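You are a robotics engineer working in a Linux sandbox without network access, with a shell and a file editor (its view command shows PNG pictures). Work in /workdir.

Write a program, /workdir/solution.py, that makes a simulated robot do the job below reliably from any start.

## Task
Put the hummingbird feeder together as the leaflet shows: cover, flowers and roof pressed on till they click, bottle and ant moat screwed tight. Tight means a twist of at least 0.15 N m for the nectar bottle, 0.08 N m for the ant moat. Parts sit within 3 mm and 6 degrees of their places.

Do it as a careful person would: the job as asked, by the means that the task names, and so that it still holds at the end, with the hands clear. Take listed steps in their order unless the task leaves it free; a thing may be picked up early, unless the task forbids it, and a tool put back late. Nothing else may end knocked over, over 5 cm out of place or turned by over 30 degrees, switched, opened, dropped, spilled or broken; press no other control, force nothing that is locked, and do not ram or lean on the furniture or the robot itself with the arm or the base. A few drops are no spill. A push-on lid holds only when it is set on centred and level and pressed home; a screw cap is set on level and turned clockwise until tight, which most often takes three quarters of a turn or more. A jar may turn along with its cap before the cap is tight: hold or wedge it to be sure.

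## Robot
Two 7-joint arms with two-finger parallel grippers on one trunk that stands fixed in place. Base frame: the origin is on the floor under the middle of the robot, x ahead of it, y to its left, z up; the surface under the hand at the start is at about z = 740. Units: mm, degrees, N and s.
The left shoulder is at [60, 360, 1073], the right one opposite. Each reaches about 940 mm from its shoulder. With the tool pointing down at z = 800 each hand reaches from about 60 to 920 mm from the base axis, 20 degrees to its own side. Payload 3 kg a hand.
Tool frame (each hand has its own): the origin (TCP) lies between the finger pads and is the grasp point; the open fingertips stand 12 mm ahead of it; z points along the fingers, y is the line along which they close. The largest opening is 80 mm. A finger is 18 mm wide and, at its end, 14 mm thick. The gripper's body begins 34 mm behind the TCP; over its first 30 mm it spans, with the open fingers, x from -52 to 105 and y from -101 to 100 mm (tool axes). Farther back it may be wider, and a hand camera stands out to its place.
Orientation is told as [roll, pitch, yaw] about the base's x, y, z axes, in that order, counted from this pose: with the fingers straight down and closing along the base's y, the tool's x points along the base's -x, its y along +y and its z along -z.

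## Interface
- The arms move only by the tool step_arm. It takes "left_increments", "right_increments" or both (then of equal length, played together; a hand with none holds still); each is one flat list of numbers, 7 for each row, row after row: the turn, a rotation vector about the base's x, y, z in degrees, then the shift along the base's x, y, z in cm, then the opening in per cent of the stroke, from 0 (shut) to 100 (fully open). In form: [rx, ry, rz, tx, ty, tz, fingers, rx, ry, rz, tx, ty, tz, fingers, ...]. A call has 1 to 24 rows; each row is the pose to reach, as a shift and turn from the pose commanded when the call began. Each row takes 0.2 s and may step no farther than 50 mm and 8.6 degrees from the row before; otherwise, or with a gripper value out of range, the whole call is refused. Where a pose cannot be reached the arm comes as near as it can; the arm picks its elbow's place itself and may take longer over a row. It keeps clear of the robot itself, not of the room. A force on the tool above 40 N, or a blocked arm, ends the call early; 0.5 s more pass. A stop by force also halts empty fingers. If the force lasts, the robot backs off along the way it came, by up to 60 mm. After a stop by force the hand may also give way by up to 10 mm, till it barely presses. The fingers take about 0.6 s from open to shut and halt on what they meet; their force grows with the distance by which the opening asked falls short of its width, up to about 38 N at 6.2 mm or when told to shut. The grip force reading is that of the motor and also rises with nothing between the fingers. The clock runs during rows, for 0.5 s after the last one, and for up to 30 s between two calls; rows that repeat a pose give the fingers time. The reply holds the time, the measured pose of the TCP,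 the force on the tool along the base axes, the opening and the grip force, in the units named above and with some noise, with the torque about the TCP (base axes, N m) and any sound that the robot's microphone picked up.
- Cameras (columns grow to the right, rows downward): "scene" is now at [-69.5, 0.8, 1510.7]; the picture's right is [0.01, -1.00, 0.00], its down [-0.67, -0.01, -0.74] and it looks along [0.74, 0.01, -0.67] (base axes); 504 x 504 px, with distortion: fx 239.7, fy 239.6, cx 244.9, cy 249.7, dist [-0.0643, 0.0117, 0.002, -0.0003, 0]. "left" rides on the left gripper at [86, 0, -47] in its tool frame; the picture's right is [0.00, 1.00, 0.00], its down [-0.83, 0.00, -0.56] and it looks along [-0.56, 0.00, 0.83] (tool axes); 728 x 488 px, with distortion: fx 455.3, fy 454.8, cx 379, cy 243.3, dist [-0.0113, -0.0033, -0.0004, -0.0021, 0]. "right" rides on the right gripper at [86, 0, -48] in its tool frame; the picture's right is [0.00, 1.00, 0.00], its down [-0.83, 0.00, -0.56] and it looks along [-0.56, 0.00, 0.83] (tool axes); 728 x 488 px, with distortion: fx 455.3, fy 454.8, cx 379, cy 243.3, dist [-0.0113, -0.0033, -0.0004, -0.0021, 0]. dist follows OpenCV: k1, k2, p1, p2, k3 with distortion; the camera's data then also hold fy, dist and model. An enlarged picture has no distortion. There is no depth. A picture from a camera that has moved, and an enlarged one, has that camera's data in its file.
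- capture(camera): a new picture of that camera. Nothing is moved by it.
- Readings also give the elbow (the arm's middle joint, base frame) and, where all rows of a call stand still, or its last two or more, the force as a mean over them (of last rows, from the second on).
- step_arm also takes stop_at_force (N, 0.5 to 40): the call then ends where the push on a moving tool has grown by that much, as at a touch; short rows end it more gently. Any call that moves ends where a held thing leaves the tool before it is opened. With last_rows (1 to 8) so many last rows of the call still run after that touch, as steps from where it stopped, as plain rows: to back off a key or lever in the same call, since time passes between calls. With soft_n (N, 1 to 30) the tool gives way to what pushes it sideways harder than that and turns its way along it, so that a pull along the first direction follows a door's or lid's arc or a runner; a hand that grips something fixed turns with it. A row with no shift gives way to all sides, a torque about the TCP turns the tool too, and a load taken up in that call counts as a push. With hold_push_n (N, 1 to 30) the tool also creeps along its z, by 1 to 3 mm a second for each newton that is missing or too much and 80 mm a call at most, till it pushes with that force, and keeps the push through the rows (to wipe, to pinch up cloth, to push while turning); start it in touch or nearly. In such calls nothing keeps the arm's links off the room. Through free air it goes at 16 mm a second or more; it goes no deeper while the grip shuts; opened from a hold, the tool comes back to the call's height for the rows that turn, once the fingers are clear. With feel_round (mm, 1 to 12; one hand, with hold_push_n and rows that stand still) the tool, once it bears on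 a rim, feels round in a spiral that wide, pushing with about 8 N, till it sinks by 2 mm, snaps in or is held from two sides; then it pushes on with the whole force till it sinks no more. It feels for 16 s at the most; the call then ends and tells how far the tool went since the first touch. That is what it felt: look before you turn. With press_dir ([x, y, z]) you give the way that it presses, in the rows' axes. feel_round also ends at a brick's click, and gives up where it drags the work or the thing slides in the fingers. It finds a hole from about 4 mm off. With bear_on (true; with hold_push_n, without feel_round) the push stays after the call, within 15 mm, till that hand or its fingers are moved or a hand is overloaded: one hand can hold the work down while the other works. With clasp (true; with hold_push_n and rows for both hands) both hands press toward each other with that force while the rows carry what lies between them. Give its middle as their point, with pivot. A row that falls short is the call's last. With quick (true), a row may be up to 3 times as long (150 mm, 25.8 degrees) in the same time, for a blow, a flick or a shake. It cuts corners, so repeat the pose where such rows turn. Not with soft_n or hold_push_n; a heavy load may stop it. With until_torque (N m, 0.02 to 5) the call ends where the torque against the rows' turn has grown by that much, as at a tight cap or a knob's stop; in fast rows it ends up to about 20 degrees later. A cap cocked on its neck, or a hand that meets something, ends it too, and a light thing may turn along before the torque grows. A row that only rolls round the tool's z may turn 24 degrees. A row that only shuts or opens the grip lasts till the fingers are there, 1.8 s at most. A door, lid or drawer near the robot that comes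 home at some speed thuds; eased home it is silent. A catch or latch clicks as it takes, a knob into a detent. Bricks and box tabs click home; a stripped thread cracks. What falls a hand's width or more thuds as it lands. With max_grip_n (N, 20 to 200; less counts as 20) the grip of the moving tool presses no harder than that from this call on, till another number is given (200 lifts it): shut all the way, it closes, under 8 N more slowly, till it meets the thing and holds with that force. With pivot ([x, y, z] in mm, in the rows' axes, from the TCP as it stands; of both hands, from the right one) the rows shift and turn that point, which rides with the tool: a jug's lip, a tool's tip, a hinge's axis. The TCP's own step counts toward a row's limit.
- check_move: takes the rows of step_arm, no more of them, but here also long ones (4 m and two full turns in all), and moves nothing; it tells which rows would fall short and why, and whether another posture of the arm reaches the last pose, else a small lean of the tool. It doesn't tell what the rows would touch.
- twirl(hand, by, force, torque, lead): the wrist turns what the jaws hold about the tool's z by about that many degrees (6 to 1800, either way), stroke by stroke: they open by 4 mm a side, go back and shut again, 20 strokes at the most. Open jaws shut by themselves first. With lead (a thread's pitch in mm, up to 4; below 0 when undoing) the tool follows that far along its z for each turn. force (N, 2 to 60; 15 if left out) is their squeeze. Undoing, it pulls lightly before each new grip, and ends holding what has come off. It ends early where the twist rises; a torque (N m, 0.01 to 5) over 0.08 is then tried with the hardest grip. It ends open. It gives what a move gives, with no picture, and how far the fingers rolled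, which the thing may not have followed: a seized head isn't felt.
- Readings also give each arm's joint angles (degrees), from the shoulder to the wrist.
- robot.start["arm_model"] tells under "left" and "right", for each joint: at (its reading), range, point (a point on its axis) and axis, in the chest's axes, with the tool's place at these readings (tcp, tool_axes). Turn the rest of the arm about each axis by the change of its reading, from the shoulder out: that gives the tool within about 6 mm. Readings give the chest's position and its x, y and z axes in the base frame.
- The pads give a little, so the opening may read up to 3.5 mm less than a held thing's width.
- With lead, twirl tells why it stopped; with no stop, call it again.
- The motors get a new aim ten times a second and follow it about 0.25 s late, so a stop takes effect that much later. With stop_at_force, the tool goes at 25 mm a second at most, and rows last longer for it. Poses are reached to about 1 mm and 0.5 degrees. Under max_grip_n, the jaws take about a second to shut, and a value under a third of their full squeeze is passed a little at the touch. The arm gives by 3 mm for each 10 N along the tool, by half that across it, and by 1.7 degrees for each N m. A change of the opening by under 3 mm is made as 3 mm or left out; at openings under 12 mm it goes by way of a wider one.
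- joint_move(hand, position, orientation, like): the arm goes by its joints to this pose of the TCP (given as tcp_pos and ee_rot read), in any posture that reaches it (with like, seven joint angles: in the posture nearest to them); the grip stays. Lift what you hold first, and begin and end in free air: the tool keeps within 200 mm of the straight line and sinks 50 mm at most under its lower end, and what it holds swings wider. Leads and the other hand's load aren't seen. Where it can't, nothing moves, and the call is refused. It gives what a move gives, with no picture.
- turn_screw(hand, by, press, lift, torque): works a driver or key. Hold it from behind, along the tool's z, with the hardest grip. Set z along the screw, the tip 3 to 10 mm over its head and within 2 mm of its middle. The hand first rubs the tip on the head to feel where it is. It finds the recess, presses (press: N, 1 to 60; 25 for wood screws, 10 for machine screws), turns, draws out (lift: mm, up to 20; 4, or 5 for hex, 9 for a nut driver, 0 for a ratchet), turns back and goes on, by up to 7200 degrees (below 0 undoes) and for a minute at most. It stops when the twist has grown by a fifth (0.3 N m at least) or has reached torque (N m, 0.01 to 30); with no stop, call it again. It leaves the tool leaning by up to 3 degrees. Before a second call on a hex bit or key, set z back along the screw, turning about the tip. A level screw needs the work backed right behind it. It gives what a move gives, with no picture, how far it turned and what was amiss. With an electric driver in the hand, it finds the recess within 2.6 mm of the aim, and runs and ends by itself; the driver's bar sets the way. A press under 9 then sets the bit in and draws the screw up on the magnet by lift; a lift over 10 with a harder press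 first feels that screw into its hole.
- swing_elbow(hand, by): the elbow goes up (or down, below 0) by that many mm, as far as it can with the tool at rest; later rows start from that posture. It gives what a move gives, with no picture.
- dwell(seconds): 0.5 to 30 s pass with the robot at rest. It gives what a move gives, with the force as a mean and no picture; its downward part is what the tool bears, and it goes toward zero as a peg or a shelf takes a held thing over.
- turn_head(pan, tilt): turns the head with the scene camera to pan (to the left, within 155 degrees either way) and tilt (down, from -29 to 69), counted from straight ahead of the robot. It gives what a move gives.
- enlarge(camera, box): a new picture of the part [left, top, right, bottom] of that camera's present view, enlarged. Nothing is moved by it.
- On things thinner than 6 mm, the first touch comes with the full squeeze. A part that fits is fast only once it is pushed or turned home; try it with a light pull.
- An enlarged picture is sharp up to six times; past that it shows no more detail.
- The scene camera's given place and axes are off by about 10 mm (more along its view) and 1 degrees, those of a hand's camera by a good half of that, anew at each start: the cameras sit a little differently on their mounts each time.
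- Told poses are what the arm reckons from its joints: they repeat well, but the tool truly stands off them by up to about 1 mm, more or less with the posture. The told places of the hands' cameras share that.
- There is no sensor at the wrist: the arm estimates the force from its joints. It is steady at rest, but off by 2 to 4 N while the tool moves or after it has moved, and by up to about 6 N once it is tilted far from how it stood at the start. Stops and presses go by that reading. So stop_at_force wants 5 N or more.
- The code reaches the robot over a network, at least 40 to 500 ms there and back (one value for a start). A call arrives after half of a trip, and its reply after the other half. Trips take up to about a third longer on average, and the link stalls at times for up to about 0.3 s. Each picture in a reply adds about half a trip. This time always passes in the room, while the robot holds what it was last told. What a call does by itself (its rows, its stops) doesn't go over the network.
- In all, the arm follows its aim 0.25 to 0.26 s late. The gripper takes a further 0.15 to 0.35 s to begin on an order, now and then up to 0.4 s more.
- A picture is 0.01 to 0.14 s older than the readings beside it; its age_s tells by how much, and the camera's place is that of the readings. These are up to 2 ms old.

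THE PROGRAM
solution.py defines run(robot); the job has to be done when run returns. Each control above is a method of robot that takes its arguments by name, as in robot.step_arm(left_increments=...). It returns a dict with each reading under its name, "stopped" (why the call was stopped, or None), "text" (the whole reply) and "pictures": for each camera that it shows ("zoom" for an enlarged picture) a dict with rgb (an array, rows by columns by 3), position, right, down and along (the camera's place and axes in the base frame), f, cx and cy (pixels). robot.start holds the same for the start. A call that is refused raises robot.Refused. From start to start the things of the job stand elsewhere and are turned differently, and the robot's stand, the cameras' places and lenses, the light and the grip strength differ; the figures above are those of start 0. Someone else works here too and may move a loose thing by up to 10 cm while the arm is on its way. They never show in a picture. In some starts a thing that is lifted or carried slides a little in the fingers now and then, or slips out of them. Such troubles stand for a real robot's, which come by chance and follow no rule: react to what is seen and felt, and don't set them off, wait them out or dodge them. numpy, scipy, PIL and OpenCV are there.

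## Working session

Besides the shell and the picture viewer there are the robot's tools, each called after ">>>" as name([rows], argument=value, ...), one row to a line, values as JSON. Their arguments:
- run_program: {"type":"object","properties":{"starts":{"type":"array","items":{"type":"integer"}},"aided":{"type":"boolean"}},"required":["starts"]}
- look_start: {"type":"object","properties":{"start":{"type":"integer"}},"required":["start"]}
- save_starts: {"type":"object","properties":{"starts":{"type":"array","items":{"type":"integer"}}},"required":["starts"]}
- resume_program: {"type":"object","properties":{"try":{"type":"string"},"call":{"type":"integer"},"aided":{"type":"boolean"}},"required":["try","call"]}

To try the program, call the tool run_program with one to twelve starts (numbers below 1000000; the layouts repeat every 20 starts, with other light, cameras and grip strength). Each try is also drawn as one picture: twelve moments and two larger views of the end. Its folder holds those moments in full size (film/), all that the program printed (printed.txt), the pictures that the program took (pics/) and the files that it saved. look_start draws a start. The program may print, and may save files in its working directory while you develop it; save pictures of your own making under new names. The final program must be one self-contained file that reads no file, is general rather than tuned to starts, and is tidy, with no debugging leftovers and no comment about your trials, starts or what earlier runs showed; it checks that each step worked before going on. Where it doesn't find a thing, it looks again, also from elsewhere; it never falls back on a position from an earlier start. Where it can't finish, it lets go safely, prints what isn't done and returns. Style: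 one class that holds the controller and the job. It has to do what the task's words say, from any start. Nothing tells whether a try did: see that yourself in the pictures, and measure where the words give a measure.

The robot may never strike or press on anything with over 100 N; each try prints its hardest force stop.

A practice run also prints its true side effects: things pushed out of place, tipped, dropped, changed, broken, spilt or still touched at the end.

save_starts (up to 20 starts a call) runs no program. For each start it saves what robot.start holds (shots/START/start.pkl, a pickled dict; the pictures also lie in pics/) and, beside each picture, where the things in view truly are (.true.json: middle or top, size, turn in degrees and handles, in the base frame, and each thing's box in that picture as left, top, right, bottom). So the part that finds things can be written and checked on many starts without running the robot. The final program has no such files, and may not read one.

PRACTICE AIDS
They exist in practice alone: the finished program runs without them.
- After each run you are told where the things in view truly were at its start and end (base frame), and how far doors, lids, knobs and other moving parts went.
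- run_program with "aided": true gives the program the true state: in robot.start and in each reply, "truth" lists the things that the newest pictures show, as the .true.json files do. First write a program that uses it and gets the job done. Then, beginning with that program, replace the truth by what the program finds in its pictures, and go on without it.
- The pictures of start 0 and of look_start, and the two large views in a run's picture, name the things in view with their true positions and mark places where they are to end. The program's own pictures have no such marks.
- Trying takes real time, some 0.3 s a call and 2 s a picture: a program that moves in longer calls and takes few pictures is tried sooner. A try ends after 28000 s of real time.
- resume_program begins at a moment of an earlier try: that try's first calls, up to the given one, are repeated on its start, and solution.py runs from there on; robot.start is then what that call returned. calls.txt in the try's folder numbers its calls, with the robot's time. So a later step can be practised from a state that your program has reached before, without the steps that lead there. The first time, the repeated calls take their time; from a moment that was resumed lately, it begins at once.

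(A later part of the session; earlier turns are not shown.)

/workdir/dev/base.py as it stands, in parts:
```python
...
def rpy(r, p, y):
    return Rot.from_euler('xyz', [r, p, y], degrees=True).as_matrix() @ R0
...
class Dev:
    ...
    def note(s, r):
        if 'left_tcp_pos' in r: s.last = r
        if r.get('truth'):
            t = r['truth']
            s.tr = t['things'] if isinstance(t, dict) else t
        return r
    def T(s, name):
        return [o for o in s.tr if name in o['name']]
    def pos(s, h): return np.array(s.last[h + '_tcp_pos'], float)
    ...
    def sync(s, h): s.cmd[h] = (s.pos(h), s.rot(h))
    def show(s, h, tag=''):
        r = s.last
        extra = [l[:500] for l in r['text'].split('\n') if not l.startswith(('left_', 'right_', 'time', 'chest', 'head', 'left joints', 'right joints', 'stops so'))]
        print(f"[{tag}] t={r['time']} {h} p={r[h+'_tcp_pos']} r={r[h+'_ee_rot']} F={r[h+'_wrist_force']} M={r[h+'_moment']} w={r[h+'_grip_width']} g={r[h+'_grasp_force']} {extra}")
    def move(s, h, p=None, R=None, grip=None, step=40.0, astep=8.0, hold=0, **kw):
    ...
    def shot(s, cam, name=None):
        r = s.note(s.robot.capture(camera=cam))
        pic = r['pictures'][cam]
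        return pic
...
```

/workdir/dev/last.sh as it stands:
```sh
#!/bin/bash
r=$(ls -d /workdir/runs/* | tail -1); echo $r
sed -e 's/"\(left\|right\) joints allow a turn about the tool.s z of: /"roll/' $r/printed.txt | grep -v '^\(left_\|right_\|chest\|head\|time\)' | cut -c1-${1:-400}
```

View /workdir/runs/015_start17/film.png

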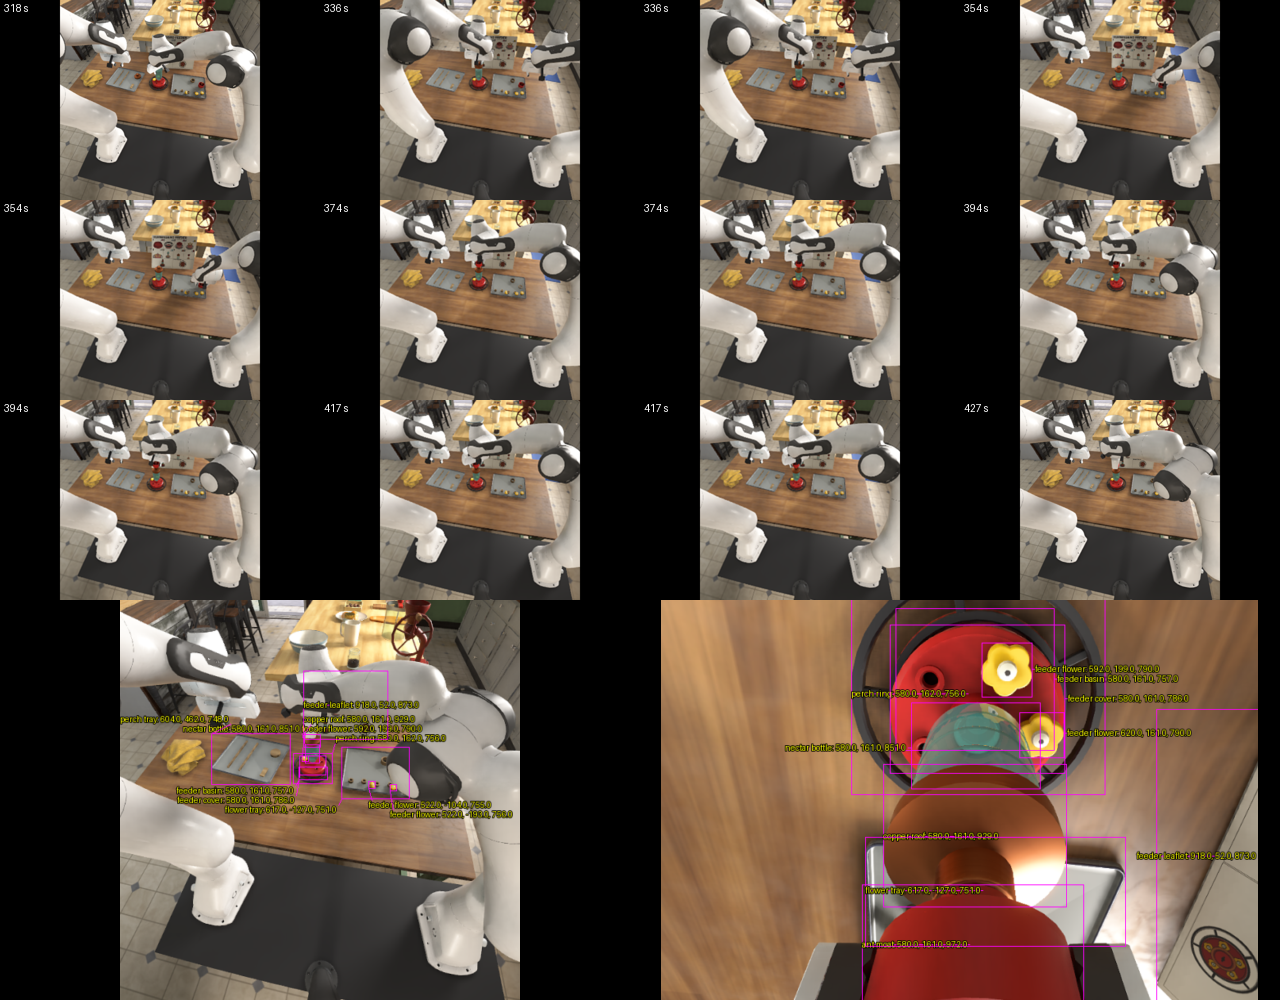

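```bash
cd /workdir; cat > dev/e12.py <<'EOF'
def yaws(d, h):
    d.shot(h); return [(o['name'].split()[-1], o['centre'], o['yaw'], o['tilt']) for o in d.tr if o['name'].split()[-1] in ('basin', 'roof', 'moat')]
def roll(d, h): return d.last.get(h + " joints allow a turn about the tool's z of"), d.last[h + '_joint angles'], d.last[h + '_elbow']
def turn(d, h, deg, n, **kw):
    rows = []
    for i in range(1, n + 1): rows += [0, 0, deg * i / n, 0, 0, 0, 0]
    r = d.note(d.robot.step_arm(**{h + '_increments': rows}, **kw))
    print('turn', deg, r['time'], r[h + '_tcp_pos'], r[h + '_ee_rot'], r[h + '_wrist_force'], r[h + '_moment'], r['stopped'], r.get('heard'))
    print('     ', roll(d, h))
    print('     ', yaws(d, h))
def away(d, h, dz):
    d.move(h, d.pos(h) + [0, 0, dz], step=15); d.sync(h)
def run(robot):
    d = Dev(robot); h = 'right'
    away(d, h, 10)
    print(roll(d, h))
    d.move(h, R=rpy(0, 0, 200)); print(d.last['text'])
    print(yaws(d, h))
    off = np.array(d.T('roof')[0]['centre']) - d.T('moat')[0]['centre']; off[2] = 0
    d.move(h, d.cmd[h][0] + off); print(yaws(d, h))
    d.move(h, d.cmd[h][0] + [0, 0, -30], step=2, stop_at_force=6); d.show(h, 'touch'); print(yaws(d, h))
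    for i in range(3): turn(d, h, -70, 5, hold_push_n=10)
    for k in range(6):
        p = d.pos(h)
        d.move(h, grip=80); d.show(h, 'open'); d.sync(h)
        away(d, h, 8)
        d.move(h, [p[0], p[1], 978], rpy(0, 0, 100), astep=8); d.move(h, R=rpy(0, 0, 200), astep=8); d.show(h, 'back')
        d.move(h, grip=0); d.show(h, 'shut'); print(yaws(d, h))
        for i in range(3): turn(d, h, -70, 5, hold_push_n=12)
EOF
cat dev/base.py dev/e12.py > solution.py
```

```text
(no output)
```

>>> resume_program(try="runs/014_start17", call=187, aided=true)

```text
start 17: the program ran to its end; ended at 482 s after 85 calls; force stops 0; side effects: feeder moat is still touched; picture: runs/016_start17/film.png
truly, at the start (base frame, mm): feeder basin middle [581.0, 138.0, 757.0], turned -156.0 degrees; perch ring middle [611.0, 507.0, 757.0], turned -98.0 degrees; neck washer middle [521.0, 373.0, 754.0], turned -98.0 degrees; feeder cover middle [663.0, -51.0, 762.0], turned -90.0 degrees; feeder flower middle [536.0, -14.0, 759.0], turned -90.0 degrees; feeder flower middle [524.0, -92.0, 756.0], turned -13.0 degrees; feeder flower middle [379.0, -22.0, 752.0], turned 154.0 degrees; feeder flower middle [523.0, -193.0, 756.0], turned 13.0 degrees; feeder flower middle [535.0, -238.0, 759.0], turned 2.0 degrees; nectar bottle middle [677.0, -161.0, 808.0], turned -90.0 degrees; copper roof middle [645.0, 356.0, 769.0], turned -98.0 degrees; ant moat middle [617.0, -231.0, 775.0], turned -90.0 degrees; flower tray middle [617.0, -126.0, 751.0], turned -90.0 degrees; perch tray middle [604.0, 462.0, 748.0], turned -98.0 degrees
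truly, at the end (base frame, mm): feeder basin middle [596.0, 147.0, 757.0], turned 36.0 degrees; perch ring middle [597.0, 147.0, 756.0], turned 108.0 degrees; feeder cover middle [596.0, 147.0, 786.0], turned 92.0 degrees; feeder flower middle [607.0, 185.0, 790.0], turned 168.0 degrees; feeder flower middle [522.0, -104.0, 755.0], turned -5.0 degrees; feeder flower middle [636.0, 149.0, 790.0], turned -9.0 degrees; feeder flower middle [522.0, -193.0, 756.0], turned 7.0 degrees; feeder flower middle [535.0, -239.0, 759.0], turned 2.0 degrees; nectar bottle middle [596.0, 147.0, 851.0], turned 144.0 degrees; copper roof middle [596.0, 147.0, 928.0], turned -128.0 degrees; ant moat middle [596.0, 147.0, 970.0], turned 80.0 degrees; perch tray middle [604.0, 462.0, 748.0], turned -98.0 degrees; flower tray middle [617.0, -127.0, 751.0], turned -90.0 degrees; feeder leaflet middle [918.0, 52.0, 873.0], turned -84.0 degrees
0 461.5 [595.6, 145.3, 978.2] [0.1, 0.2, 130.2] [-0.7, -0.3, 11.3] [-0.31, 0.24, -0.13] None None
      ([210.0, -140.0], [26.7, 41.8, 23.9, 74.0, -17.1, 67.8, -78.5], [283.1, -210.0, 1257.9])
      [('basin', [595.0, 145.0, 757.0], 10.0, 0), ('roof', [595.0, 145.0, 928.0], -139.0, 0), ('moat', [595.0, 145.0, 970.0], 69.0, 0)]
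turn -70 463.4 [595.9, 145.6, 978.2] [0.0, -0.5, 60.6] [0.3, -2.0, 12.0] [0.01, 0.15, -0.05] None None
      ([140.0, -210.0], [34.2, 39.8, 12.7, 75.0, -8.7, 65.8, -13.0], [268.1, -196.2, 1264.0])
      [('basin', [596.0, 146.0, 757.0], -57.0, 0), ('roof', [596.0, 146.0, 928.0], 151.0, 0), ('moat', [595.0, 146.0, 970.0], 0.0, 0)]
turn -70 465.3 [595.8, 145.4, 978.1] [0.4, -0.4, -9.4] [-1.5, -1.8, 12.9] [-0.15, -0.12, 0.12] None None
      ([70.0, -280.0], [42.5, 39.0, 1.2, 75.2, -1.0, 65.3, 53.2], [252.8, -180.9, 1266.1])
      [('basin', [595.0, 146.0, 757.0], -123.0, 0), ('roof', [595.0, 146.0, 928.0], 81.0, 0), ('moat', [595.0, 146.0, 970.0], -70.0, 0)]
[open] t=467.0 right p=[595.7, 145.5, 978.1] r=[0.3, -0.4, -9.6] F=[-1.5, -1.7, 0.1] M=[0.01, 0.0, -0.04] w=64.1 g=0.1 []
[back] t=474.6 right p=[595.1, 146.1, 977.6] r=[0.1, -0.2, -160.1] F=[-0.8, 0.6, -0.3] M=[-0.18, 0.06, -0.05] w=64.1 g=0.1 []
[shut] t=476.3 right p=[595.4, 145.7, 977.9] r=[0.1, -0.1, -160.2] F=[-0.9, 0.6, 0.1] M=[-0.18, 0.01, -0.01] w=49.1 g=44.0 []
[('basin', [595.0, 146.0, 757.0], -123.0, 0), ('roof', [595.0, 146.0, 928.0], 81.0, 0), ('moat', [595.0, 146.0, 970.0], -70.0, 0)]
turn -70 478.2 [596.3, 146.0, 977.7] [0.0, 0.0, 130.1] [-0.3, -2.5, 10.7] [-0.19, 0.42, 0.1] None None
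      ([210.0, -140.0], [26.6, 42.0, 24.1, 73.8, -17.1, 67.7, -78.4], [284.1, -210.1, 1256.9])
      [('basin', [596.0, 146.0, 757.0], 170.0, 0), ('roof', [596.0, 146.0, 928.0], 11.0, 0), ('moat', [596.0, 146.0, 970.0], -140.0, 0)]
turn -70 480.3 [596.6, 146.4, 977.8] [-0.2, -0.5, 60.1] [0.0, -0.2, 12.5] [0.3, 0.2, -0.02] None None
      ([140.0, -210.0], [34.4, 40.0, 12.6, 74.5, -8.9, 65.9, -12.3], [267.9, -195.0, 1262.9])
      [('basin', [596.0, 147.0, 757.0], 103.0, 0), ('roof', [596.0, 147.0, 928.0], -58.0, 0), ('moat', [596.0, 147.0, 970.0], 150.0, 0)]
turn -70 482.2 [596.7, 146.4, 977.8] [0.1, -0.4, -9.8] [-1.0, -0.7, 11.7] [-0.34, -0.12, -0.02] None None
      ([70.0, -280.0], [42.5, 39.5, 1.2, 74.4, -1.1, 65.8, 53.7], [254.1, -179.9, 1264.0])
      [('basin', [596.0, 147.0, 757.0], 36.0, 0), ('roof', [596.0, 147.0, 928.0], -128.0, 0), ('moat', [596.0, 147.0, 970.0], 80.0, 0)]
```

```bash
cd /workdir; dev/last.sh 230
```

```text
/workdir/runs/016_start17
([230.0, -120.0], [25.5, 39.6, 25.3, 75.3, -17.2, 68.6, -98.2], [279.0, -216.9, 1269.0])
right joints allow a turn about the tool's z of: [280.0, -70.0]
[('basin', [592.0, 141.0, 757.0], 49.0, 0), ('roof', [592.0, 141.0, 928.0], -98.0, 0), ('moat', [590.0, 141.0, 992.0], 110.0, 1)]
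[('basin', [592.0, 141.0, 757.0], 49.0, 0), ('roof', [592.0, 141.0, 928.0], -98.0, 0), ('moat', [592.0, 141.0, 992.0], 110.0, 1)]
[touch] t=373.6 right p=[593.2, 140.8, 977.5] r=[0.2, -0.4, -159.9] F=[-0.8, -1.0, 0.3] M=[0.09, 0.04, -0.03] w=49.1 g=44.3 ["stopped in row 11 (right hand): the force on the tool changed by as much as was asked; the commanded pos
[('basin', [592.0, 140.0, 757.0], 49.0, 0), ('roof', [592.0, 140.0, 928.0], -98.0, 0), ('moat', [592.0, 141.0, 973.0], 110.0, 0)]
turn -70 375.5 [593.2, 142.1, 977.4] [-0.1, -0.4, 130.0] [-1.6, -2.0, 7.9] [-0.2, 0.36, -0.16] None None
      ([210.0, -140.0], [27.6, 40.4, 21.8, 75.9, -14.8, 66.4, -79.4], [279.0, -210.7, 1264.1])
      [('basin', [592.0, 143.0, 757.0], 46.0, 0), ('roof', [592.0, 143.0, 928.0], -101.0, 0), ('moat', [592.0, 143.0, 973.0], 40.0, 0)]
turn -70 377.5 [593.0, 142.7, 977.4] [0.0, -0.4, 59.9] [-3.6, -2.8, 8.0] [0.0, 0.44, 0.01] None None
      ([140.0, -210.0], [35.7, 38.7, 10.4, 76.5, -7.0, 65.1, -13.1], [262.9, -195.1, 1268.9])
      [('basin', [592.0, 143.0, 757.0], 46.0, 0), ('roof', [593.0, 144.0, 928.0], -101.0, 0), ('moat', [593.0, 144.0, 972.0], -30.0, 0)]
turn -70 379.4 [593.1, 143.0, 977.2] [0.3, -0.5, -10.2] [-3.3, 1.5, 8.4] [-0.16, 0.01, -0.17] None None
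      ([70.0, -280.0], [44.1, 38.2, -1.0, 76.7, 0.4, 64.5, 53.3], [248.0, -180.0, 1270.1])
      [('basin', [593.0, 144.0, 757.0], 46.0, 0), ('roof', [594.0, 143.0, 928.0], -102.0, 0), ('moat', [594.0, 143.0, 972.0], -100.0, 0)]
[open] t=381.5 right p=[593.1, 143.2, 977.2] r=[0.2, -0.6, -10.2] F=[-0.9, -0.2, -0.7] M=[0.02, 0.07, -0.18] w=64.3 g=0.1 []
[back] t=389.2 right p=[593.1, 143.3, 977.3] r=[0.2, 0.0, -159.5] F=[-0.7, 0.4, 0.0] M=[-0.02, 0.0, -0.01] w=64.3 g=0.1 []
[shut] t=391.0 right p=[593.1, 143.4, 977.3] r=[0.2, 0.0, -159.7] F=[-0.6, 0.4, -0.1] M=[-0.09, 0.05, 0.0] w=49.1 g=44.1 []
[('basin', [593.0, 144.0, 757.0], 46.0, 0), ('roof', [593.0, 144.0, 928.0], -102.0, 0), ('moat', [593.0, 144.0, 972.0], -100.0, 0)]
turn -70 393.1 [593.5, 143.7, 977.1] [0.0, -0.2, 130.1] [-1.7, -0.1, 9.7] [-0.02, 0.24, 0.16] None None
      ([210.0, -140.0], [27.3, 40.9, 22.7, 75.3, -15.8, 66.8, -79.0], [281.0, -211.1, 1261.9])
      [('basin', [593.0, 144.0, 757.0], 46.0, 0), ('roof', [593.0, 144.0, 928.0], -102.0, 0), ('moat', [593.0, 144.0, 972.0], -170.0, 0)]
turn -70 394.9 [594.0, 143.8, 976.9] [0.1, -0.5, 60.0] [-2.2, 0.0, 11.8] [0.07, 0.11, -0.25] None None
      ([140.0, -210.0], [35.1, 39.1, 11.3, 76.1, -7.6, 65.2, -12.9], [265.0, -196.0, 1267.0])
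      [('basin', [593.0, 144.0, 757.0], 45.0, 0), ('roof', [593.0, 144.0, 928.0], -102.0, 0), ('moat', [593.0, 144.0, 972.0], 120.0, 0)]
turn -70 396.8 [594.4, 143.6, 976.7] [0.2, -0.3, -10.0] [-1.7, -2.9, 11.1] [-0.02, -0.05, -0.14] None None
      ([70.0, -280.0], [43.4, 38.7, -0.1, 76.0, 0.0, 65.0, 53.3], [249.9, -180.0, 1267.9])
      [('basin', [593.0, 144.0, 757.0], 45.0, 0), ('roof', [594.0, 144.0, 928.0], -102.0, 0), ('moat', [594.0, 144.0, 972.0], 50.0, 0)]
[open] t=398.8 right p=[594.3, 143.6, 976.8] r=[0.2, -0.4, -10.0] F=[-0.7, -1.9, -0.1] M=[0.18, 0.04, -0.12] w=64.3 g=0.0 []
[back] t=406.3 right p=[594.6, 142.5, 977.7] r=[-0.1, 0.2, -159.8] F=[-0.3, -0.1, -0.6] M=[0.07, 0.03, -0.02] w=64.3 g=0.1 []
[shut] t=407.9 right p=[594.3, 143.3, 977.7] r=[0.0, 0.2, -159.9] F=[-0.3, 0.8, -0.6] M=[0.07, 0.1, -0.15] w=49.1 g=43.6 []
[('basin', [593.0, 144.0, 757.0], 46.0, 0), ('roof', [593.0, 144.0, 928.0], -102.0, 0), ('moat', [593.0, 143.0, 972.0], 50.0, 0)]
turn -70 409.8 [594.4, 143.3, 977.5] [0.0, 0.4, 130.2] [-1.5, -3.0, 12.8] [-0.17, 0.4, -0.03] None None
      ([210.0, -140.0], [27.2, 41.2, 23.1, 74.9, -16.6, 67.3, -78.7], [281.1, -210.0, 1261.0])
      [('basin', [594.0, 144.0, 757.0], 46.0, 0), ('roof', [594.0, 144.0, 928.0], -102.0, 0), ('moat', [594.0, 144.0, 972.0], -20.0, 0)]
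turn -70 411.7 [594.3, 143.7, 977.4] [0.0, 0.2, 60.0] [-2.2, -2.7, 10.0] [-0.02, 0.32, -0.14] None None
      ([140.0, -210.0], [35.0, 39.7, 11.7, 74.8, -8.2, 66.5, -12.6], [267.0, -195.0, 1264.2])
      [('basin', [594.0, 144.0, 757.0], 46.0, 0), ('roof', [594.0, 144.0, 928.0], -101.0, 0), ('moat', [594.0, 145.0, 971.0], -90.0, 0)]
turn -70 413.8 [594.7, 144.1, 977.0] [0.1, 0.2, -10.0] [-3.4, -0.5, 9.7] [-0.04, 0.04, -0.04] None None
      ([70.0, -280.0], [42.9, 39.1, 0.5, 75.2, -0.2, 65.8, 53.3], [251.9, -179.8, 1266.1])
      [('basin', [594.0, 144.0, 757.0], 46.0, 0), ('roof', [594.0, 144.0, 928.0], -101.0, 0), ('moat', [595.0, 144.0, 971.0], -160.0, 0)]
[open] t=415.7 right p=[594.6, 144.0, 977.1] r=[0.1, 0.1, -10.0] F=[-1.1, 0.0, -1.1] M=[-0.01, 0.0, -0.1] w=64.3 g=0.0 []
[back] t=423.3 right p=[594.7, 144.5, 978.1] r=[-0.4, 0.0, -159.6] F=[-0.1, 0.2, -0.3] M=[0.04, 0.13, -0.04] w=64.3 g=0.0 []
[shut] t=425.1 right p=[594.3, 144.2, 978.1] r=[-0.5, 0.3, -159.7] F=[-0.2, -0.7, -0.3] M=[0.26, 0.29, -0.22] w=49.1 g=44.0 []
[('basin', [594.0, 144.0, 757.0], 46.0, 0), ('roof', [594.0, 144.0, 928.0], -101.0, 0), ('moat', [594.0, 144.0, 971.0], -160.0, 0)]
turn -70 427.1 [595.1, 144.7, 977.9] [-0.5, 0.3, 130.0] [-2.7, -2.9, 12.8] [-0.13, 0.2, -0.08] None None
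      ([210.0, -140.0], [26.9, 41.2, 23.4, 75.1, -16.9, 66.6, -78.3], [281.7, -211.0, 1261.1])
      [('basin', [594.0, 145.0, 757.0], 46.0, 0), ('roof', [595.0, 145.0, 928.0], -101.0, 0), ('moat', [595.0, 145.0, 971.0], 129.0, 0)]
turn -70 429.1 [595.1, 145.0, 977.8] [-0.5, 0.0, 60.0] [-0.6, -2.6, 12.3] [0.04, 0.0, -0.01] None None
      ([140.0, -210.0], [34.9, 39.7, 12.0, 75.0, -8.9, 66.1, -12.2], [266.8, -194.9, 1265.0])
      [('basin', [594.0, 145.0, 757.0], 46.0, 0), ('roof', [595.0, 145.0, 928.0], -101.0, 0), ('moat', [595.0, 145.0, 971.0], 59.0, 0)]
turn -70 430.9 [595.1, 144.9, 977.6] [-0.4, -0.1, -9.8] [-2.5, -2.3, 10.9] [-0.2, 0.06, -0.13] None None
      ([70.0, -280.0], [42.9, 39.4, 0.7, 74.5, -0.8, 66.4, 53.6], [253.0, -179.0, 1265.0])
      [('basin', [594.0, 145.0, 757.0], 46.0, 0), ('roof', [595.0, 145.0, 928.0], -101.0, 0), ('moat', [595.0, 145.0, 971.0], -10.0, 0)]
[open] t=433.0 right p=[594.9, 144.7, 977.6] r=[-0.4, -0.1, -9.8] F=[-0.6, -0.5, -0.2] M=[-0.08, -0.12, -0.14] w=64.3 g=0.2 []
[back] t=440.6 right p=[594.8, 144.6, 978.8] r=[0.1, 0.4, -159.7] F=[-0.5, -0.8, -0.8] M=[0.11, 0.08, -0.07] w=64.3 g=0.1 []
[shut] t=442.4 right p=[594.8, 144.6, 978.7] r=[0.2, 0.4, -159.8] F=[-0.5, -0.9, -0.7] M=[0.12, 0.08, -0.06] w=49.1 g=44.4 []
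[('basin', [594.0, 145.0, 757.0], 46.0, 0), ('roof', [594.0, 145.0, 928.0], -101.0, 0), ('moat', [594.0, 145.0, 971.0], -10.0, 0)]
turn -70 444.2 [595.2, 145.2, 978.6] [0.1, 0.5, 129.9] [-1.1, -3.3, 10.8] [-0.06, 0.3, -0.09] None None
      ([210.0, -140.0], [27.1, 41.6, 23.5, 74.1, -17.2, 67.8, -78.1], [281.8, -208.9, 1259.1])
      [('basin', [595.0, 145.0, 757.0], 46.0, 0), ('roof', [595.0, 145.0, 928.0], -101.0, 0), ('moat', [595.0, 145.0, 970.0], -81.0, 0)]
turn -70 446.1 [595.2, 144.9, 978.4] [0.2, -0.1, 59.8] [-0.2, -2.0, 11.7] [0.03, 0.17, -0.15] None None
      ([140.0, -210.0], [34.5, 39.8, 12.4, 74.7, -8.5, 66.4, -12.3], [267.9, -196.0, 1264.0])
      [('basin', [595.0, 145.0, 757.0], 46.0, 0), ('roof', [595.0, 145.0, 928.0], -101.0, 0), ('moat', [595.0, 145.0, 970.0], -151.0, 0)]
turn -70 448.0 [595.3, 145.1, 978.3] [0.1, -0.1, -10.2] [-0.6, -2.1, 10.0] [-0.05, -0.03, 0.0] None None
      ([70.0, -280.0], [42.6, 39.1, 1.0, 75.0, -0.7, 65.7, 53.9], [253.1, -180.8, 1265.9])
      [('basin', [595.0, 145.0, 757.0], 46.0, 0), ('roof', [595.0, 145.0, 928.0], -101.0, 0), ('moat', [595.0, 145.0, 970.0], 139.0, 0)]
[open] t=449.9 right p=[595.2, 145.0, 978.2] r=[0.1, -0.1, -10.2] F=[-0.4, -1.1, -0.1] M=[0.13, 0.12, 0.02] w=64.1 g=0.0 []
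[back] t=457.5 right p=[595.1, 145.1, 978.3] r=[0.4, 0.2, -159.7] F=[-0.1, 0.3, -0.7] M=[-0.12, 0.11, -0.05] w=64.1 g=0.0 []
[shut] t=459.6 right p=[595.0, 145.0, 978.5] r=[0.4, 0.2, -159.9] F=[-0.2, 0.0, -0.7] M=[-0.1, 0.11, -0.04] w=49.1 g=43.9 []
[('basin', [595.0, 145.0, 757.0], 46.0, 0), ('roof', [595.0, 145.0, 928.0], -101.0, 0), ('moat', [595.0, 145.0, 970.0], 139.0, 0)]
turn -70 461.5 [595.6, 145.3, 978.2] [0.1, 0.2, 130.2] [-0.7, -0.3, 11.3] [-0.31, 0.24, -0.13] None None
      ([210.0, -140.0], [26.7, 41.8, 23.9, 74.0, -17.1, 67.8, -78.5], [283.1, -210.0, 1257.9])
      [('basin', [595.0, 145.0, 757.0], 10.0, 0), ('roof', [595.0, 145.0, 928.0], -139.0, 0), ('moat', [595.0, 145.0, 970.0], 69.0, 0)]
turn -70 463.4 [595.9, 145.6, 978.2] [0.0, -0.5, 60.6] [0.3, -2.0, 12.0] [0.01, 0.15, -0.05] None None
      ([140.0, -210.0], [34.2, 39.8, 12.7, 75.0, -8.7, 65.8, -13.0], [268.1, -196.2, 1264.0])
      [('basin', [596.0, 146.0, 757.0], -57.0, 0), ('roof', [596.0, 146.0, 928.0], 151.0, 0), ('moat', [595.0, 146.0, 970.0], 0.0, 0)]
turn -70 465.3 [595.8, 145.4, 978.1] [0.4, -0.4, -9.4] [-1.5, -1.8, 12.9] [-0.15, -0.12, 0.12] None None
      ([70.0, -280.0], [42.5, 39.0, 1.2, 75.2, -1.0, 65.3, 53.2], [252.8, -180.9, 1266.1])
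      [('basin', [595.0, 146.0, 757.0], -123.0, 0), ('roof', [595.0, 146.0, 928.0], 81.0, 0), ('moat', [595.0, 146.0, 970.0], -70.0, 0)]
[open] t=467.0 right p=[595.7, 145.5, 978.1] r=[0.3, -0.4, -9.6] F=[-1.5, -1.7, 0.1] M=[0.01, 0.0, -0.04] w=64.1 g=0.1 []
[back] t=474.6 right p=[595.1, 146.1, 977.6] r=[0.1, -0.2, -160.1] F=[-0.8, 0.6, -0.3] M=[-0.18, 0.06, -0.05] w=64.1 g=0.1 []
[shut] t=476.3 right p=[595.4, 145.7, 977.9] r=[0.1, -0.1, -160.2] F=[-0.9, 0.6, 0.1] M=[-0.18, 0.01, -0.01] w=49.1 g=44.0 []
[('basin', [595.0, 146.0, 757.0], -123.0, 0), ('roof', [595.0, 146.0, 928.0], 81.0, 0), ('moat', [595.0, 146.0, 970.0], -70.0, 0)]
turn -70 478.2 [596.3, 146.0, 977.7] [0.0, 0.0, 130.1] [-0.3, -2.5, 10.7] [-0.19, 0.42, 0.1] None None
      ([210.0, -140.0], [26.6, 42.0, 24.1, 73.8, -17.1, 67.7, -78.4], [284.1, -210.1, 1256.9])
      [('basin', [596.0, 146.0, 757.0], 170.0, 0), ('roof', [596.0, 146.0, 928.0], 11.0, 0), ('moat', [596.0, 146.0, 970.0], -140.0, 0)]
turn -70 480.3 [596.6, 146.4, 977.8] [-0.2, -0.5, 60.1] [0.0, -0.2, 12.5] [0.3, 0.2, -0.02] None None
      ([140.0, -210.0], [34.4, 40.0, 12.6, 74.5, -8.9, 65.9, -12.3], [267.9, -195.0, 1262.9])
      [('basin', [596.0, 147.0, 757.0], 103.0, 0), ('roof', [596.0, 147.0, 928.0], -58.0, 0), ('moat', [596.0, 147.0, 970.0], 150.0, 0)]
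turn -70 482.2 [596.7, 146.4, 977.8] [0.1, -0.4, -9.8] [-1.0, -0.7, 11.7] [-0.34, -0.12, -0.02] None None
      ([70.0, -280.0], [42.5, 39.5, 1.2, 74.4, -1.1, 65.8, 53.7], [254.1, -179.9, 1264.0])
      [('basin', [596.0, 147.0, 757.0], 36.0, 0), ('roof', [596.0, 147.0, 928.0], -128.0, 0), ('moat', [596.0, 147.0, 970.0], 80.0, 0)]
```

```bash
cd /workdir
for r in 008 009 010 011; do echo == $r; tail -3 runs/${r}_start17/calls.txt; grep -v '^\(left_\|right_\|chest\|head\|time\)' runs/${r}_start17/printed.txt | cut -c1-220 | tail -22; done; cat dev/e8.py | head -40
```

```text
== 008
39 59.4 s step_arm
40 61.4 s step_arm
41 61.6 s capture
[] t=28.2 right p=[430.3, -62.5, 1034.6] r=[0.1, -55.8, 90.0] F=[-1.7, -1.3, 2.0] M=[-0.1, -0.04, -0.05] w=79.9 g=0.0 []
[above] t=43.0 right p=[661.6, -50.6, 800.3] r=[-0.1, 0.2, -90.0] F=[0.4, 0.2, 0.8] M=[-0.04, 0.27, 0.14] w=56.0 g=0.1 []
[down] t=44.9 right p=[662.0, -50.5, 773.6] r=[-0.2, 0.1, -90.0] F=[-1.1, -1.2, 2.1] M=[0.08, 0.12, 0.1] w=56.0 g=0.6 []
[shut] t=46.6 right p=[662.1, -50.1, 773.6] r=[-0.2, 0.1, -90.0] F=[0.1, -1.1, 3.9] M=[0.06, 0.16, 0.11] w=39.1 g=43.7 []
[lift] t=48.5 right p=[661.5, -50.8, 849.8] r=[-0.2, 0.1, -90.0] F=[-1.0, 1.0, 0.0] M=[-0.21, 0.0, -0.25] w=39.1 g=44.1 []
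     feeder cover [661.0, -51.0, 838.0] -90.0 0 [820.0, 856.0]
[over] t=51.8 right p=[581.8, 137.9, 812.5] r=[0.2, 0.2, -90.0] F=[0.7, 0.1, 0.1] M=[-0.06, 0.3, 0.02] w=39.1 g=43.9 []
     feeder basin [581.0, 138.0, 757.0] -156.0 0 [740.0, 774.0]
     feeder cover [581.0, 137.0, 801.0] -90.0 0 [782.0, 819.0]
[touch] t=54.5 right p=[581.9, 138.5, 799.1] r=[0.1, 0.1, -90.0] F=[-1.2, -0.4, 1.6] M=[-0.06, 0.11, 0.09] w=39.1 g=44.2 ["stopped in row 9 (right hand): the force on the tool changed by as much as was asked; the command
     feeder basin [582.0, 137.0, 757.0] -156.0 0 [740.0, 774.0]
     feeder cover [582.0, 138.0, 787.0] -90.0 0 [769.0, 806.0]
[press] t=57.4 right p=[582.8, 139.0, 797.8] r=[0.0, 0.3, -90.0] F=[-5.1, -4.7, 26.6] M=[-0.31, 0.54, 0.1] w=39.1 g=44.1 ['heard: snap']
[open] t=59.4 right p=[582.6, 138.9, 797.9] r=[-0.1, 0.3, -89.9] F=[0.0, 0.8, 0.7] M=[-0.22, 0.14, -0.09] w=56.0 g=0.1 []
     feeder basin [582.0, 138.0, 757.0] -156.0 0 [740.0, 774.0]
     perch ring [582.0, 137.0, 756.0] -98.0 0 [751.0, 762.0]
     feeder cover [582.0, 138.0, 786.0] -90.0 0 [768.0, 804.0]
== 009
96 142.7 s capture
97 144.7 s step_arm
98 144.9 s capture
     feeder flower [572.0, 103.0, 790.0] -18.0 0 [777.0, 802.0]
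     feeder flower [523.0, -104.0, 755.0] -5.0 49 [736.0, 773.0]
     feeder flower [545.0, 141.0, 790.0] 165.0 0 [777.0, 802.0]
     feeder flower [523.0, -193.0, 756.0] 7.0 0 [744.0, 768.0]
     feeder flower [536.0, -239.0, 759.0] 2.0 0 [747.0, 771.0]
     flower tray [618.0, -127.0, 751.0] -90.0 0 [740.0, 762.0]
[down] t=113.9 left p=[521.2, 373.3, 766.4] r=[0.0, -0.2, -7.8] F=[-0.9, 0.0, 0.5] M=[0.05, 0.02, 0.04] w=40.5 g=0.1 []
[shut] t=115.3 left p=[521.1, 373.4, 766.2] r=[0.0, -0.2, -7.8] F=[-1.0, 0.1, 0.2] M=[-0.03, 0.03, -0.01] w=16.0 g=44.1 []
     neck washer [521.0, 374.0, 838.0] -98.0 0 [836.0, 841.0]
[touch] t=123.0 left p=[582.8, 138.1, 816.4] r=[0.1, 0.0, -8.1] F=[-0.9, -0.1, 0.5] M=[0.06, -0.02, -0.16] w=15.8 g=44.0 ["stopped in row 8 (left hand): the force on the tool changed by as much as was asked; the commande
     neck washer [584.0, 138.0, 805.0] -107.0 2 [802.0, 808.0]
[open] t=124.5 left p=[582.8, 138.0, 816.4] r=[0.1, -0.1, -8.1] F=[-0.9, -0.2, 0.2] M=[0.07, -0.02, -0.16] w=39.9 g=0.0 []
     neck washer [584.0, 139.0, 785.0] -107.0 0 [782.0, 787.0]
[down] t=133.5 right p=[675.5, -162.5, 838.4] r=[0.0, 0.4, 0.0] F=[-0.1, 1.2, 6.2] M=[0.05, -0.08, 0.06] w=79.9 g=0.0 []
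[shut] t=135.3 right p=[675.5, -163.0, 838.4] r=[0.0, 0.4, 0.2] F=[-0.8, 0.1, 7.4] M=[-0.19, 0.03, -0.02] w=56.0 g=44.4 []
[lift] t=137.4 right p=[674.4, -163.0, 934.8] r=[-0.2, 0.8, 0.2] F=[0.4, -0.1, -1.6] M=[-0.13, 0.14, 0.04] w=56.0 g=44.2 []
     nectar bottle [677.0, -163.0, 905.0] -89.0 1 [840.0, 969.0]
[over] t=142.6 right p=[579.9, 136.4, 904.7] r=[-0.5, 0.6, 119.6] F=[-1.1, 0.3, -1.8] M=[0.07, 0.01, -0.03] w=56.0 g=44.0 []
     nectar bottle [578.0, 139.0, 874.0] 30.0 1 [810.0, 939.0]
[touch] t=144.7 right p=[579.9, 136.6, 898.6] r=[-0.4, 0.6, 119.6] F=[-1.1, -0.5, 0.0] M=[0.17, -0.01, 0.07] w=56.0 g=43.8 ["stopped in row 6 (right hand): the force on the tool changed by as much as was asked; the comma
     feeder basin [584.0, 140.0, 757.0] -156.0 0 [740.0, 774.0]
     nectar bottle [578.0, 139.0, 868.0] 30.0 1 [804.0, 933.0]
== 010
70 99.5 s step_arm
71 101.1 s step_arm
72 102.4 s step_arm
[start] t=77.1 right p=[544.6, 138.7, 805.7] r=[0.1, -0.3, -0.1] F=[-0.4, 0.1, 0.6] M=[-0.01, -0.02, 0.04] w=28.1 g=43.7 ["stopped in row 7 (right hand): the force on the tool changed by as much as was asked; the command
[press] t=78.9 right p=[545.1, 139.8, 805.5] r=[0.4, -0.5, -0.1] F=[-2.5, -1.9, 14.7] M=[-0.11, -0.09, 0.03] w=28.1 g=44.1 []
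right joints allow a turn about the tool's z of: [100.0, -280.0]
[dwell] t=80.6 right p=[545.1, 139.8, 805.4] r=[0.4, -0.5, -0.1] F=[-2.4, -1.7, 14.3] M=[-0.11, -0.1, 0.03] w=28.1 g=44.5 []
[still] t=81.6 right p=[545.1, 139.9, 805.3] r=[0.4, -0.5, -0.1] F=[-2.1, -1.5, 14.1] M=[-0.11, -0.09, 0.03] w=28.1 g=43.8 []
[open] t=83.7 right p=[545.1, 139.8, 805.1] r=[0.4, -0.5, -0.1] F=[0.0, 0.1, 0.5] M=[0.01, 0.01, -0.01] w=36.3 g=0.0 []
[still] t=85.0 right p=[545.1, 139.8, 805.1] r=[0.4, -0.5, -0.1] F=[0.0, 0.2, 0.4] M=[0.01, 0.01, -0.01] w=36.3 g=0.0 []
[up30] t=86.2 right p=[544.0, 139.1, 827.8] r=[0.0, -0.2, -0.1] F=[-0.3, 1.4, -0.4] M=[-0.14, 0.12, -0.19] w=36.3 g=0.2 []
[still] t=87.5 right p=[544.0, 138.8, 827.6] r=[0.0, -0.3, -0.1] F=[-0.3, 0.7, 0.0] M=[-0.18, 0.2, -0.07] w=36.3 g=0.1 []
[x+0.3] t=88.3 right p=[543.9, 138.8, 827.6] r=[0.0, -0.3, -0.1] F=[-0.2, 0.7, 0.1] M=[-0.18, 0.21, -0.07] w=36.3 g=0.1 []
[x+0.3] t=89.3 right p=[545.2, 138.9, 827.5] r=[0.0, -0.3, -0.1] F=[-0.5, 0.6, -0.3] M=[-0.2, 0.17, -0.09] w=36.3 g=0.0 []
[x+0.3] t=90.1 right p=[545.1, 138.9, 827.4] r=[0.0, -0.3, -0.1] F=[-0.4, 0.6, -0.3] M=[-0.2, 0.17, -0.09] w=36.3 g=0.1 []
[x+0.3] t=91.0 right p=[545.1, 138.9, 827.5] r=[0.0, -0.3, -0.1] F=[-0.5, 0.6, -0.3] M=[-0.21, 0.16, -0.09] w=36.3 g=0.1 []
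[x-0.3] t=91.9 right p=[545.1, 138.9, 827.5] r=[0.0, -0.3, -0.1] F=[-0.5, 0.6, -0.2] M=[-0.2, 0.17, -0.09] w=36.3 g=0.0 []
[x-0.3] t=92.8 right p=[545.1, 138.9, 827.5] r=[0.0, -0.3, -0.1] F=[-0.5, 0.6, -0.2] M=[-0.2, 0.17, -0.09] w=36.3 g=0.0 []
[x-0.3] t=93.6 right p=[545.1, 138.9, 827.5] r=[0.0, -0.3, -0.1] F=[-0.5, 0.6, -0.3] M=[-0.2, 0.17, -0.08] w=36.3 g=0.1 []
[x-0.3] t=94.5 right p=[543.9, 138.8, 827.5] r=[0.0, -0.3, -0.1] F=[-0.5, 0.6, -0.5] M=[-0.19, 0.12, -0.06] w=36.3 g=0.1 []
[z+20] t=96.1 right p=[543.6, 138.8, 847.1] r=[0.0, -0.3, -0.1] F=[-0.5, 0.2, 0.4] M=[0.06, 0.14, -0.18] w=36.3 g=0.1 []
[z+20] t=97.8 right p=[544.7, 138.8, 867.6] r=[0.1, -0.3, -0.1] F=[-0.1, 0.1, -0.1] M=[0.11, 0.03, -0.13] w=36.3 g=0.0 []
[z-20] t=99.5 right p=[544.5, 138.7, 847.3] r=[0.0, -0.3, -0.1] F=[0.2, 0.4, 0.4] M=[-0.06, 0.22, 0.0] w=36.3 g=0.0 []
[z-20] t=101.1 right p=[544.6, 138.7, 827.1] r=[0.0, -0.3, -0.1] F=[0.6, 0.2, -0.4] M=[0.09, -0.03, 0.1] w=36.3 g=0.0 []
[still] t=102.4 right p=[544.6, 138.6, 827.3] r=[0.0, -0.3, -0.1] F=[0.6, 0.2, -0.4] M=[0.09, -0.04, 0.11] w=36.3 g=0.0 []
== 011
109 158.4 s capture
110 160.0 s step_arm
111 160.2 s capture
     feeder basin [584.0, 140.0, 757.0] -156.0 0 [740.0, 774.0]
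     nectar bottle [584.0, 140.0, 873.0] 31.0 0 [808.0, 937.0]
[touch] t=149.5 right p=[585.7, 137.4, 890.7] r=[0.2, 0.0, 120.1] F=[0.6, 0.2, 1.3] M=[-0.15, 0.14, -0.14] w=56.0 g=44.2 ["stopped in row 9 (right hand): the force on the tool changed by as much as was asked; the command
     feeder basin [584.0, 140.0, 757.0] -156.0 0 [740.0, 774.0]
     nectar bottle [584.0, 140.0, 860.0] 31.0 0 [796.0, 924.0]
[press] t=151.3 right p=[585.9, 137.6, 890.6] r=[0.3, 0.0, 120.1] F=[-1.2, -1.6, 8.0] M=[-0.23, 0.24, -0.14] w=56.0 g=44.3 []
     feeder basin [584.0, 140.0, 757.0] -156.0 0 [740.0, 774.0]
     nectar bottle [584.0, 140.0, 860.0] 31.0 0 [796.0, 924.0]
[turn] t=155.4 right p=[585.3, 138.6, 890.1] r=[0.3, -0.1, 59.9] F=[-2.2, 0.8, 8.0] M=[-0.23, 0.3, 0.05] w=56.0 g=43.6 []
     feeder basin [587.0, 141.0, 757.0] -158.0 0 [740.0, 774.0]
     feeder cover [587.0, 141.0, 786.0] -92.0 0 [768.0, 804.0]
     nectar bottle [587.0, 141.0, 860.0] -30.0 0 [796.0, 924.0]
[turn] t=158.3 right p=[586.6, 138.4, 889.8] r=[0.4, -0.3, 0.1] F=[-0.8, 1.7, 9.0] M=[-0.16, 0.14, -0.12] w=56.0 g=44.2 []
     feeder basin [589.0, 138.0, 757.0] -162.0 0 [740.0, 774.0]
     feeder cover [589.0, 138.0, 786.0] -96.0 0 [768.0, 804.0]
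     nectar bottle [589.0, 138.0, 859.0] -89.0 0 [795.0, 923.0]
[turn] t=160.0 right p=[586.6, 139.3, 889.5] r=[0.3, -0.2, -17.4] F=[-1.4, -0.4, 0.2] M=[0.23, 0.09, 0.12] w=56.0 g=43.9 ['stopped in row 4 (right hand): the torque grew by the amount asked; the commanded pose is now the
     feeder basin [589.0, 138.0, 757.0] -161.0 0 [740.0, 774.0]
     feeder cover [589.0, 138.0, 786.0] -95.0 0 [768.0, 804.0]
     nectar bottle [589.0, 138.0, 859.0] -107.0 0 [795.0, 923.0]
right joints allow a turn about the tool's z of: [80.0, -290.0]
stopped in row 4 (right hand): the torque grew by the amount asked; the commanded pose is now the measured one
def run(robot):
    d = Dev(robot); h = 'right'
    p = d.pos(h)
    d.move(h, p + [0, 0, 5]); d.move(h, p + [6, 1, 5], rpy(0, 0, 119.6)); d.show(h, 'over'); trh(d, h, 'bottle', 'basin')
    d.move(h, p + [6, 1, -30], step=2, stop_at_force=6); d.show(h, 'touch'); trh(d, h, 'bottle', 'basin')
    d.move(h, hold=4, hold_push_n=10); d.show(h, 'press'); trh(d, h, 'bottle', 'basin')
    for k in range(4):
        rows = []
        for i in range(1, 11): rows += [0, 0, -6.0 * i, 0, 0, 0, 0]
        d.note(robot.step_arm(right_increments=rows, hold_push_n=10, until_torque=0.3)); d.show(h, 'turn'); trh(d, h, 'bottle', 'basin', 'cover')
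        if d.last['stopped']: break
    print(d.last['text'])
```

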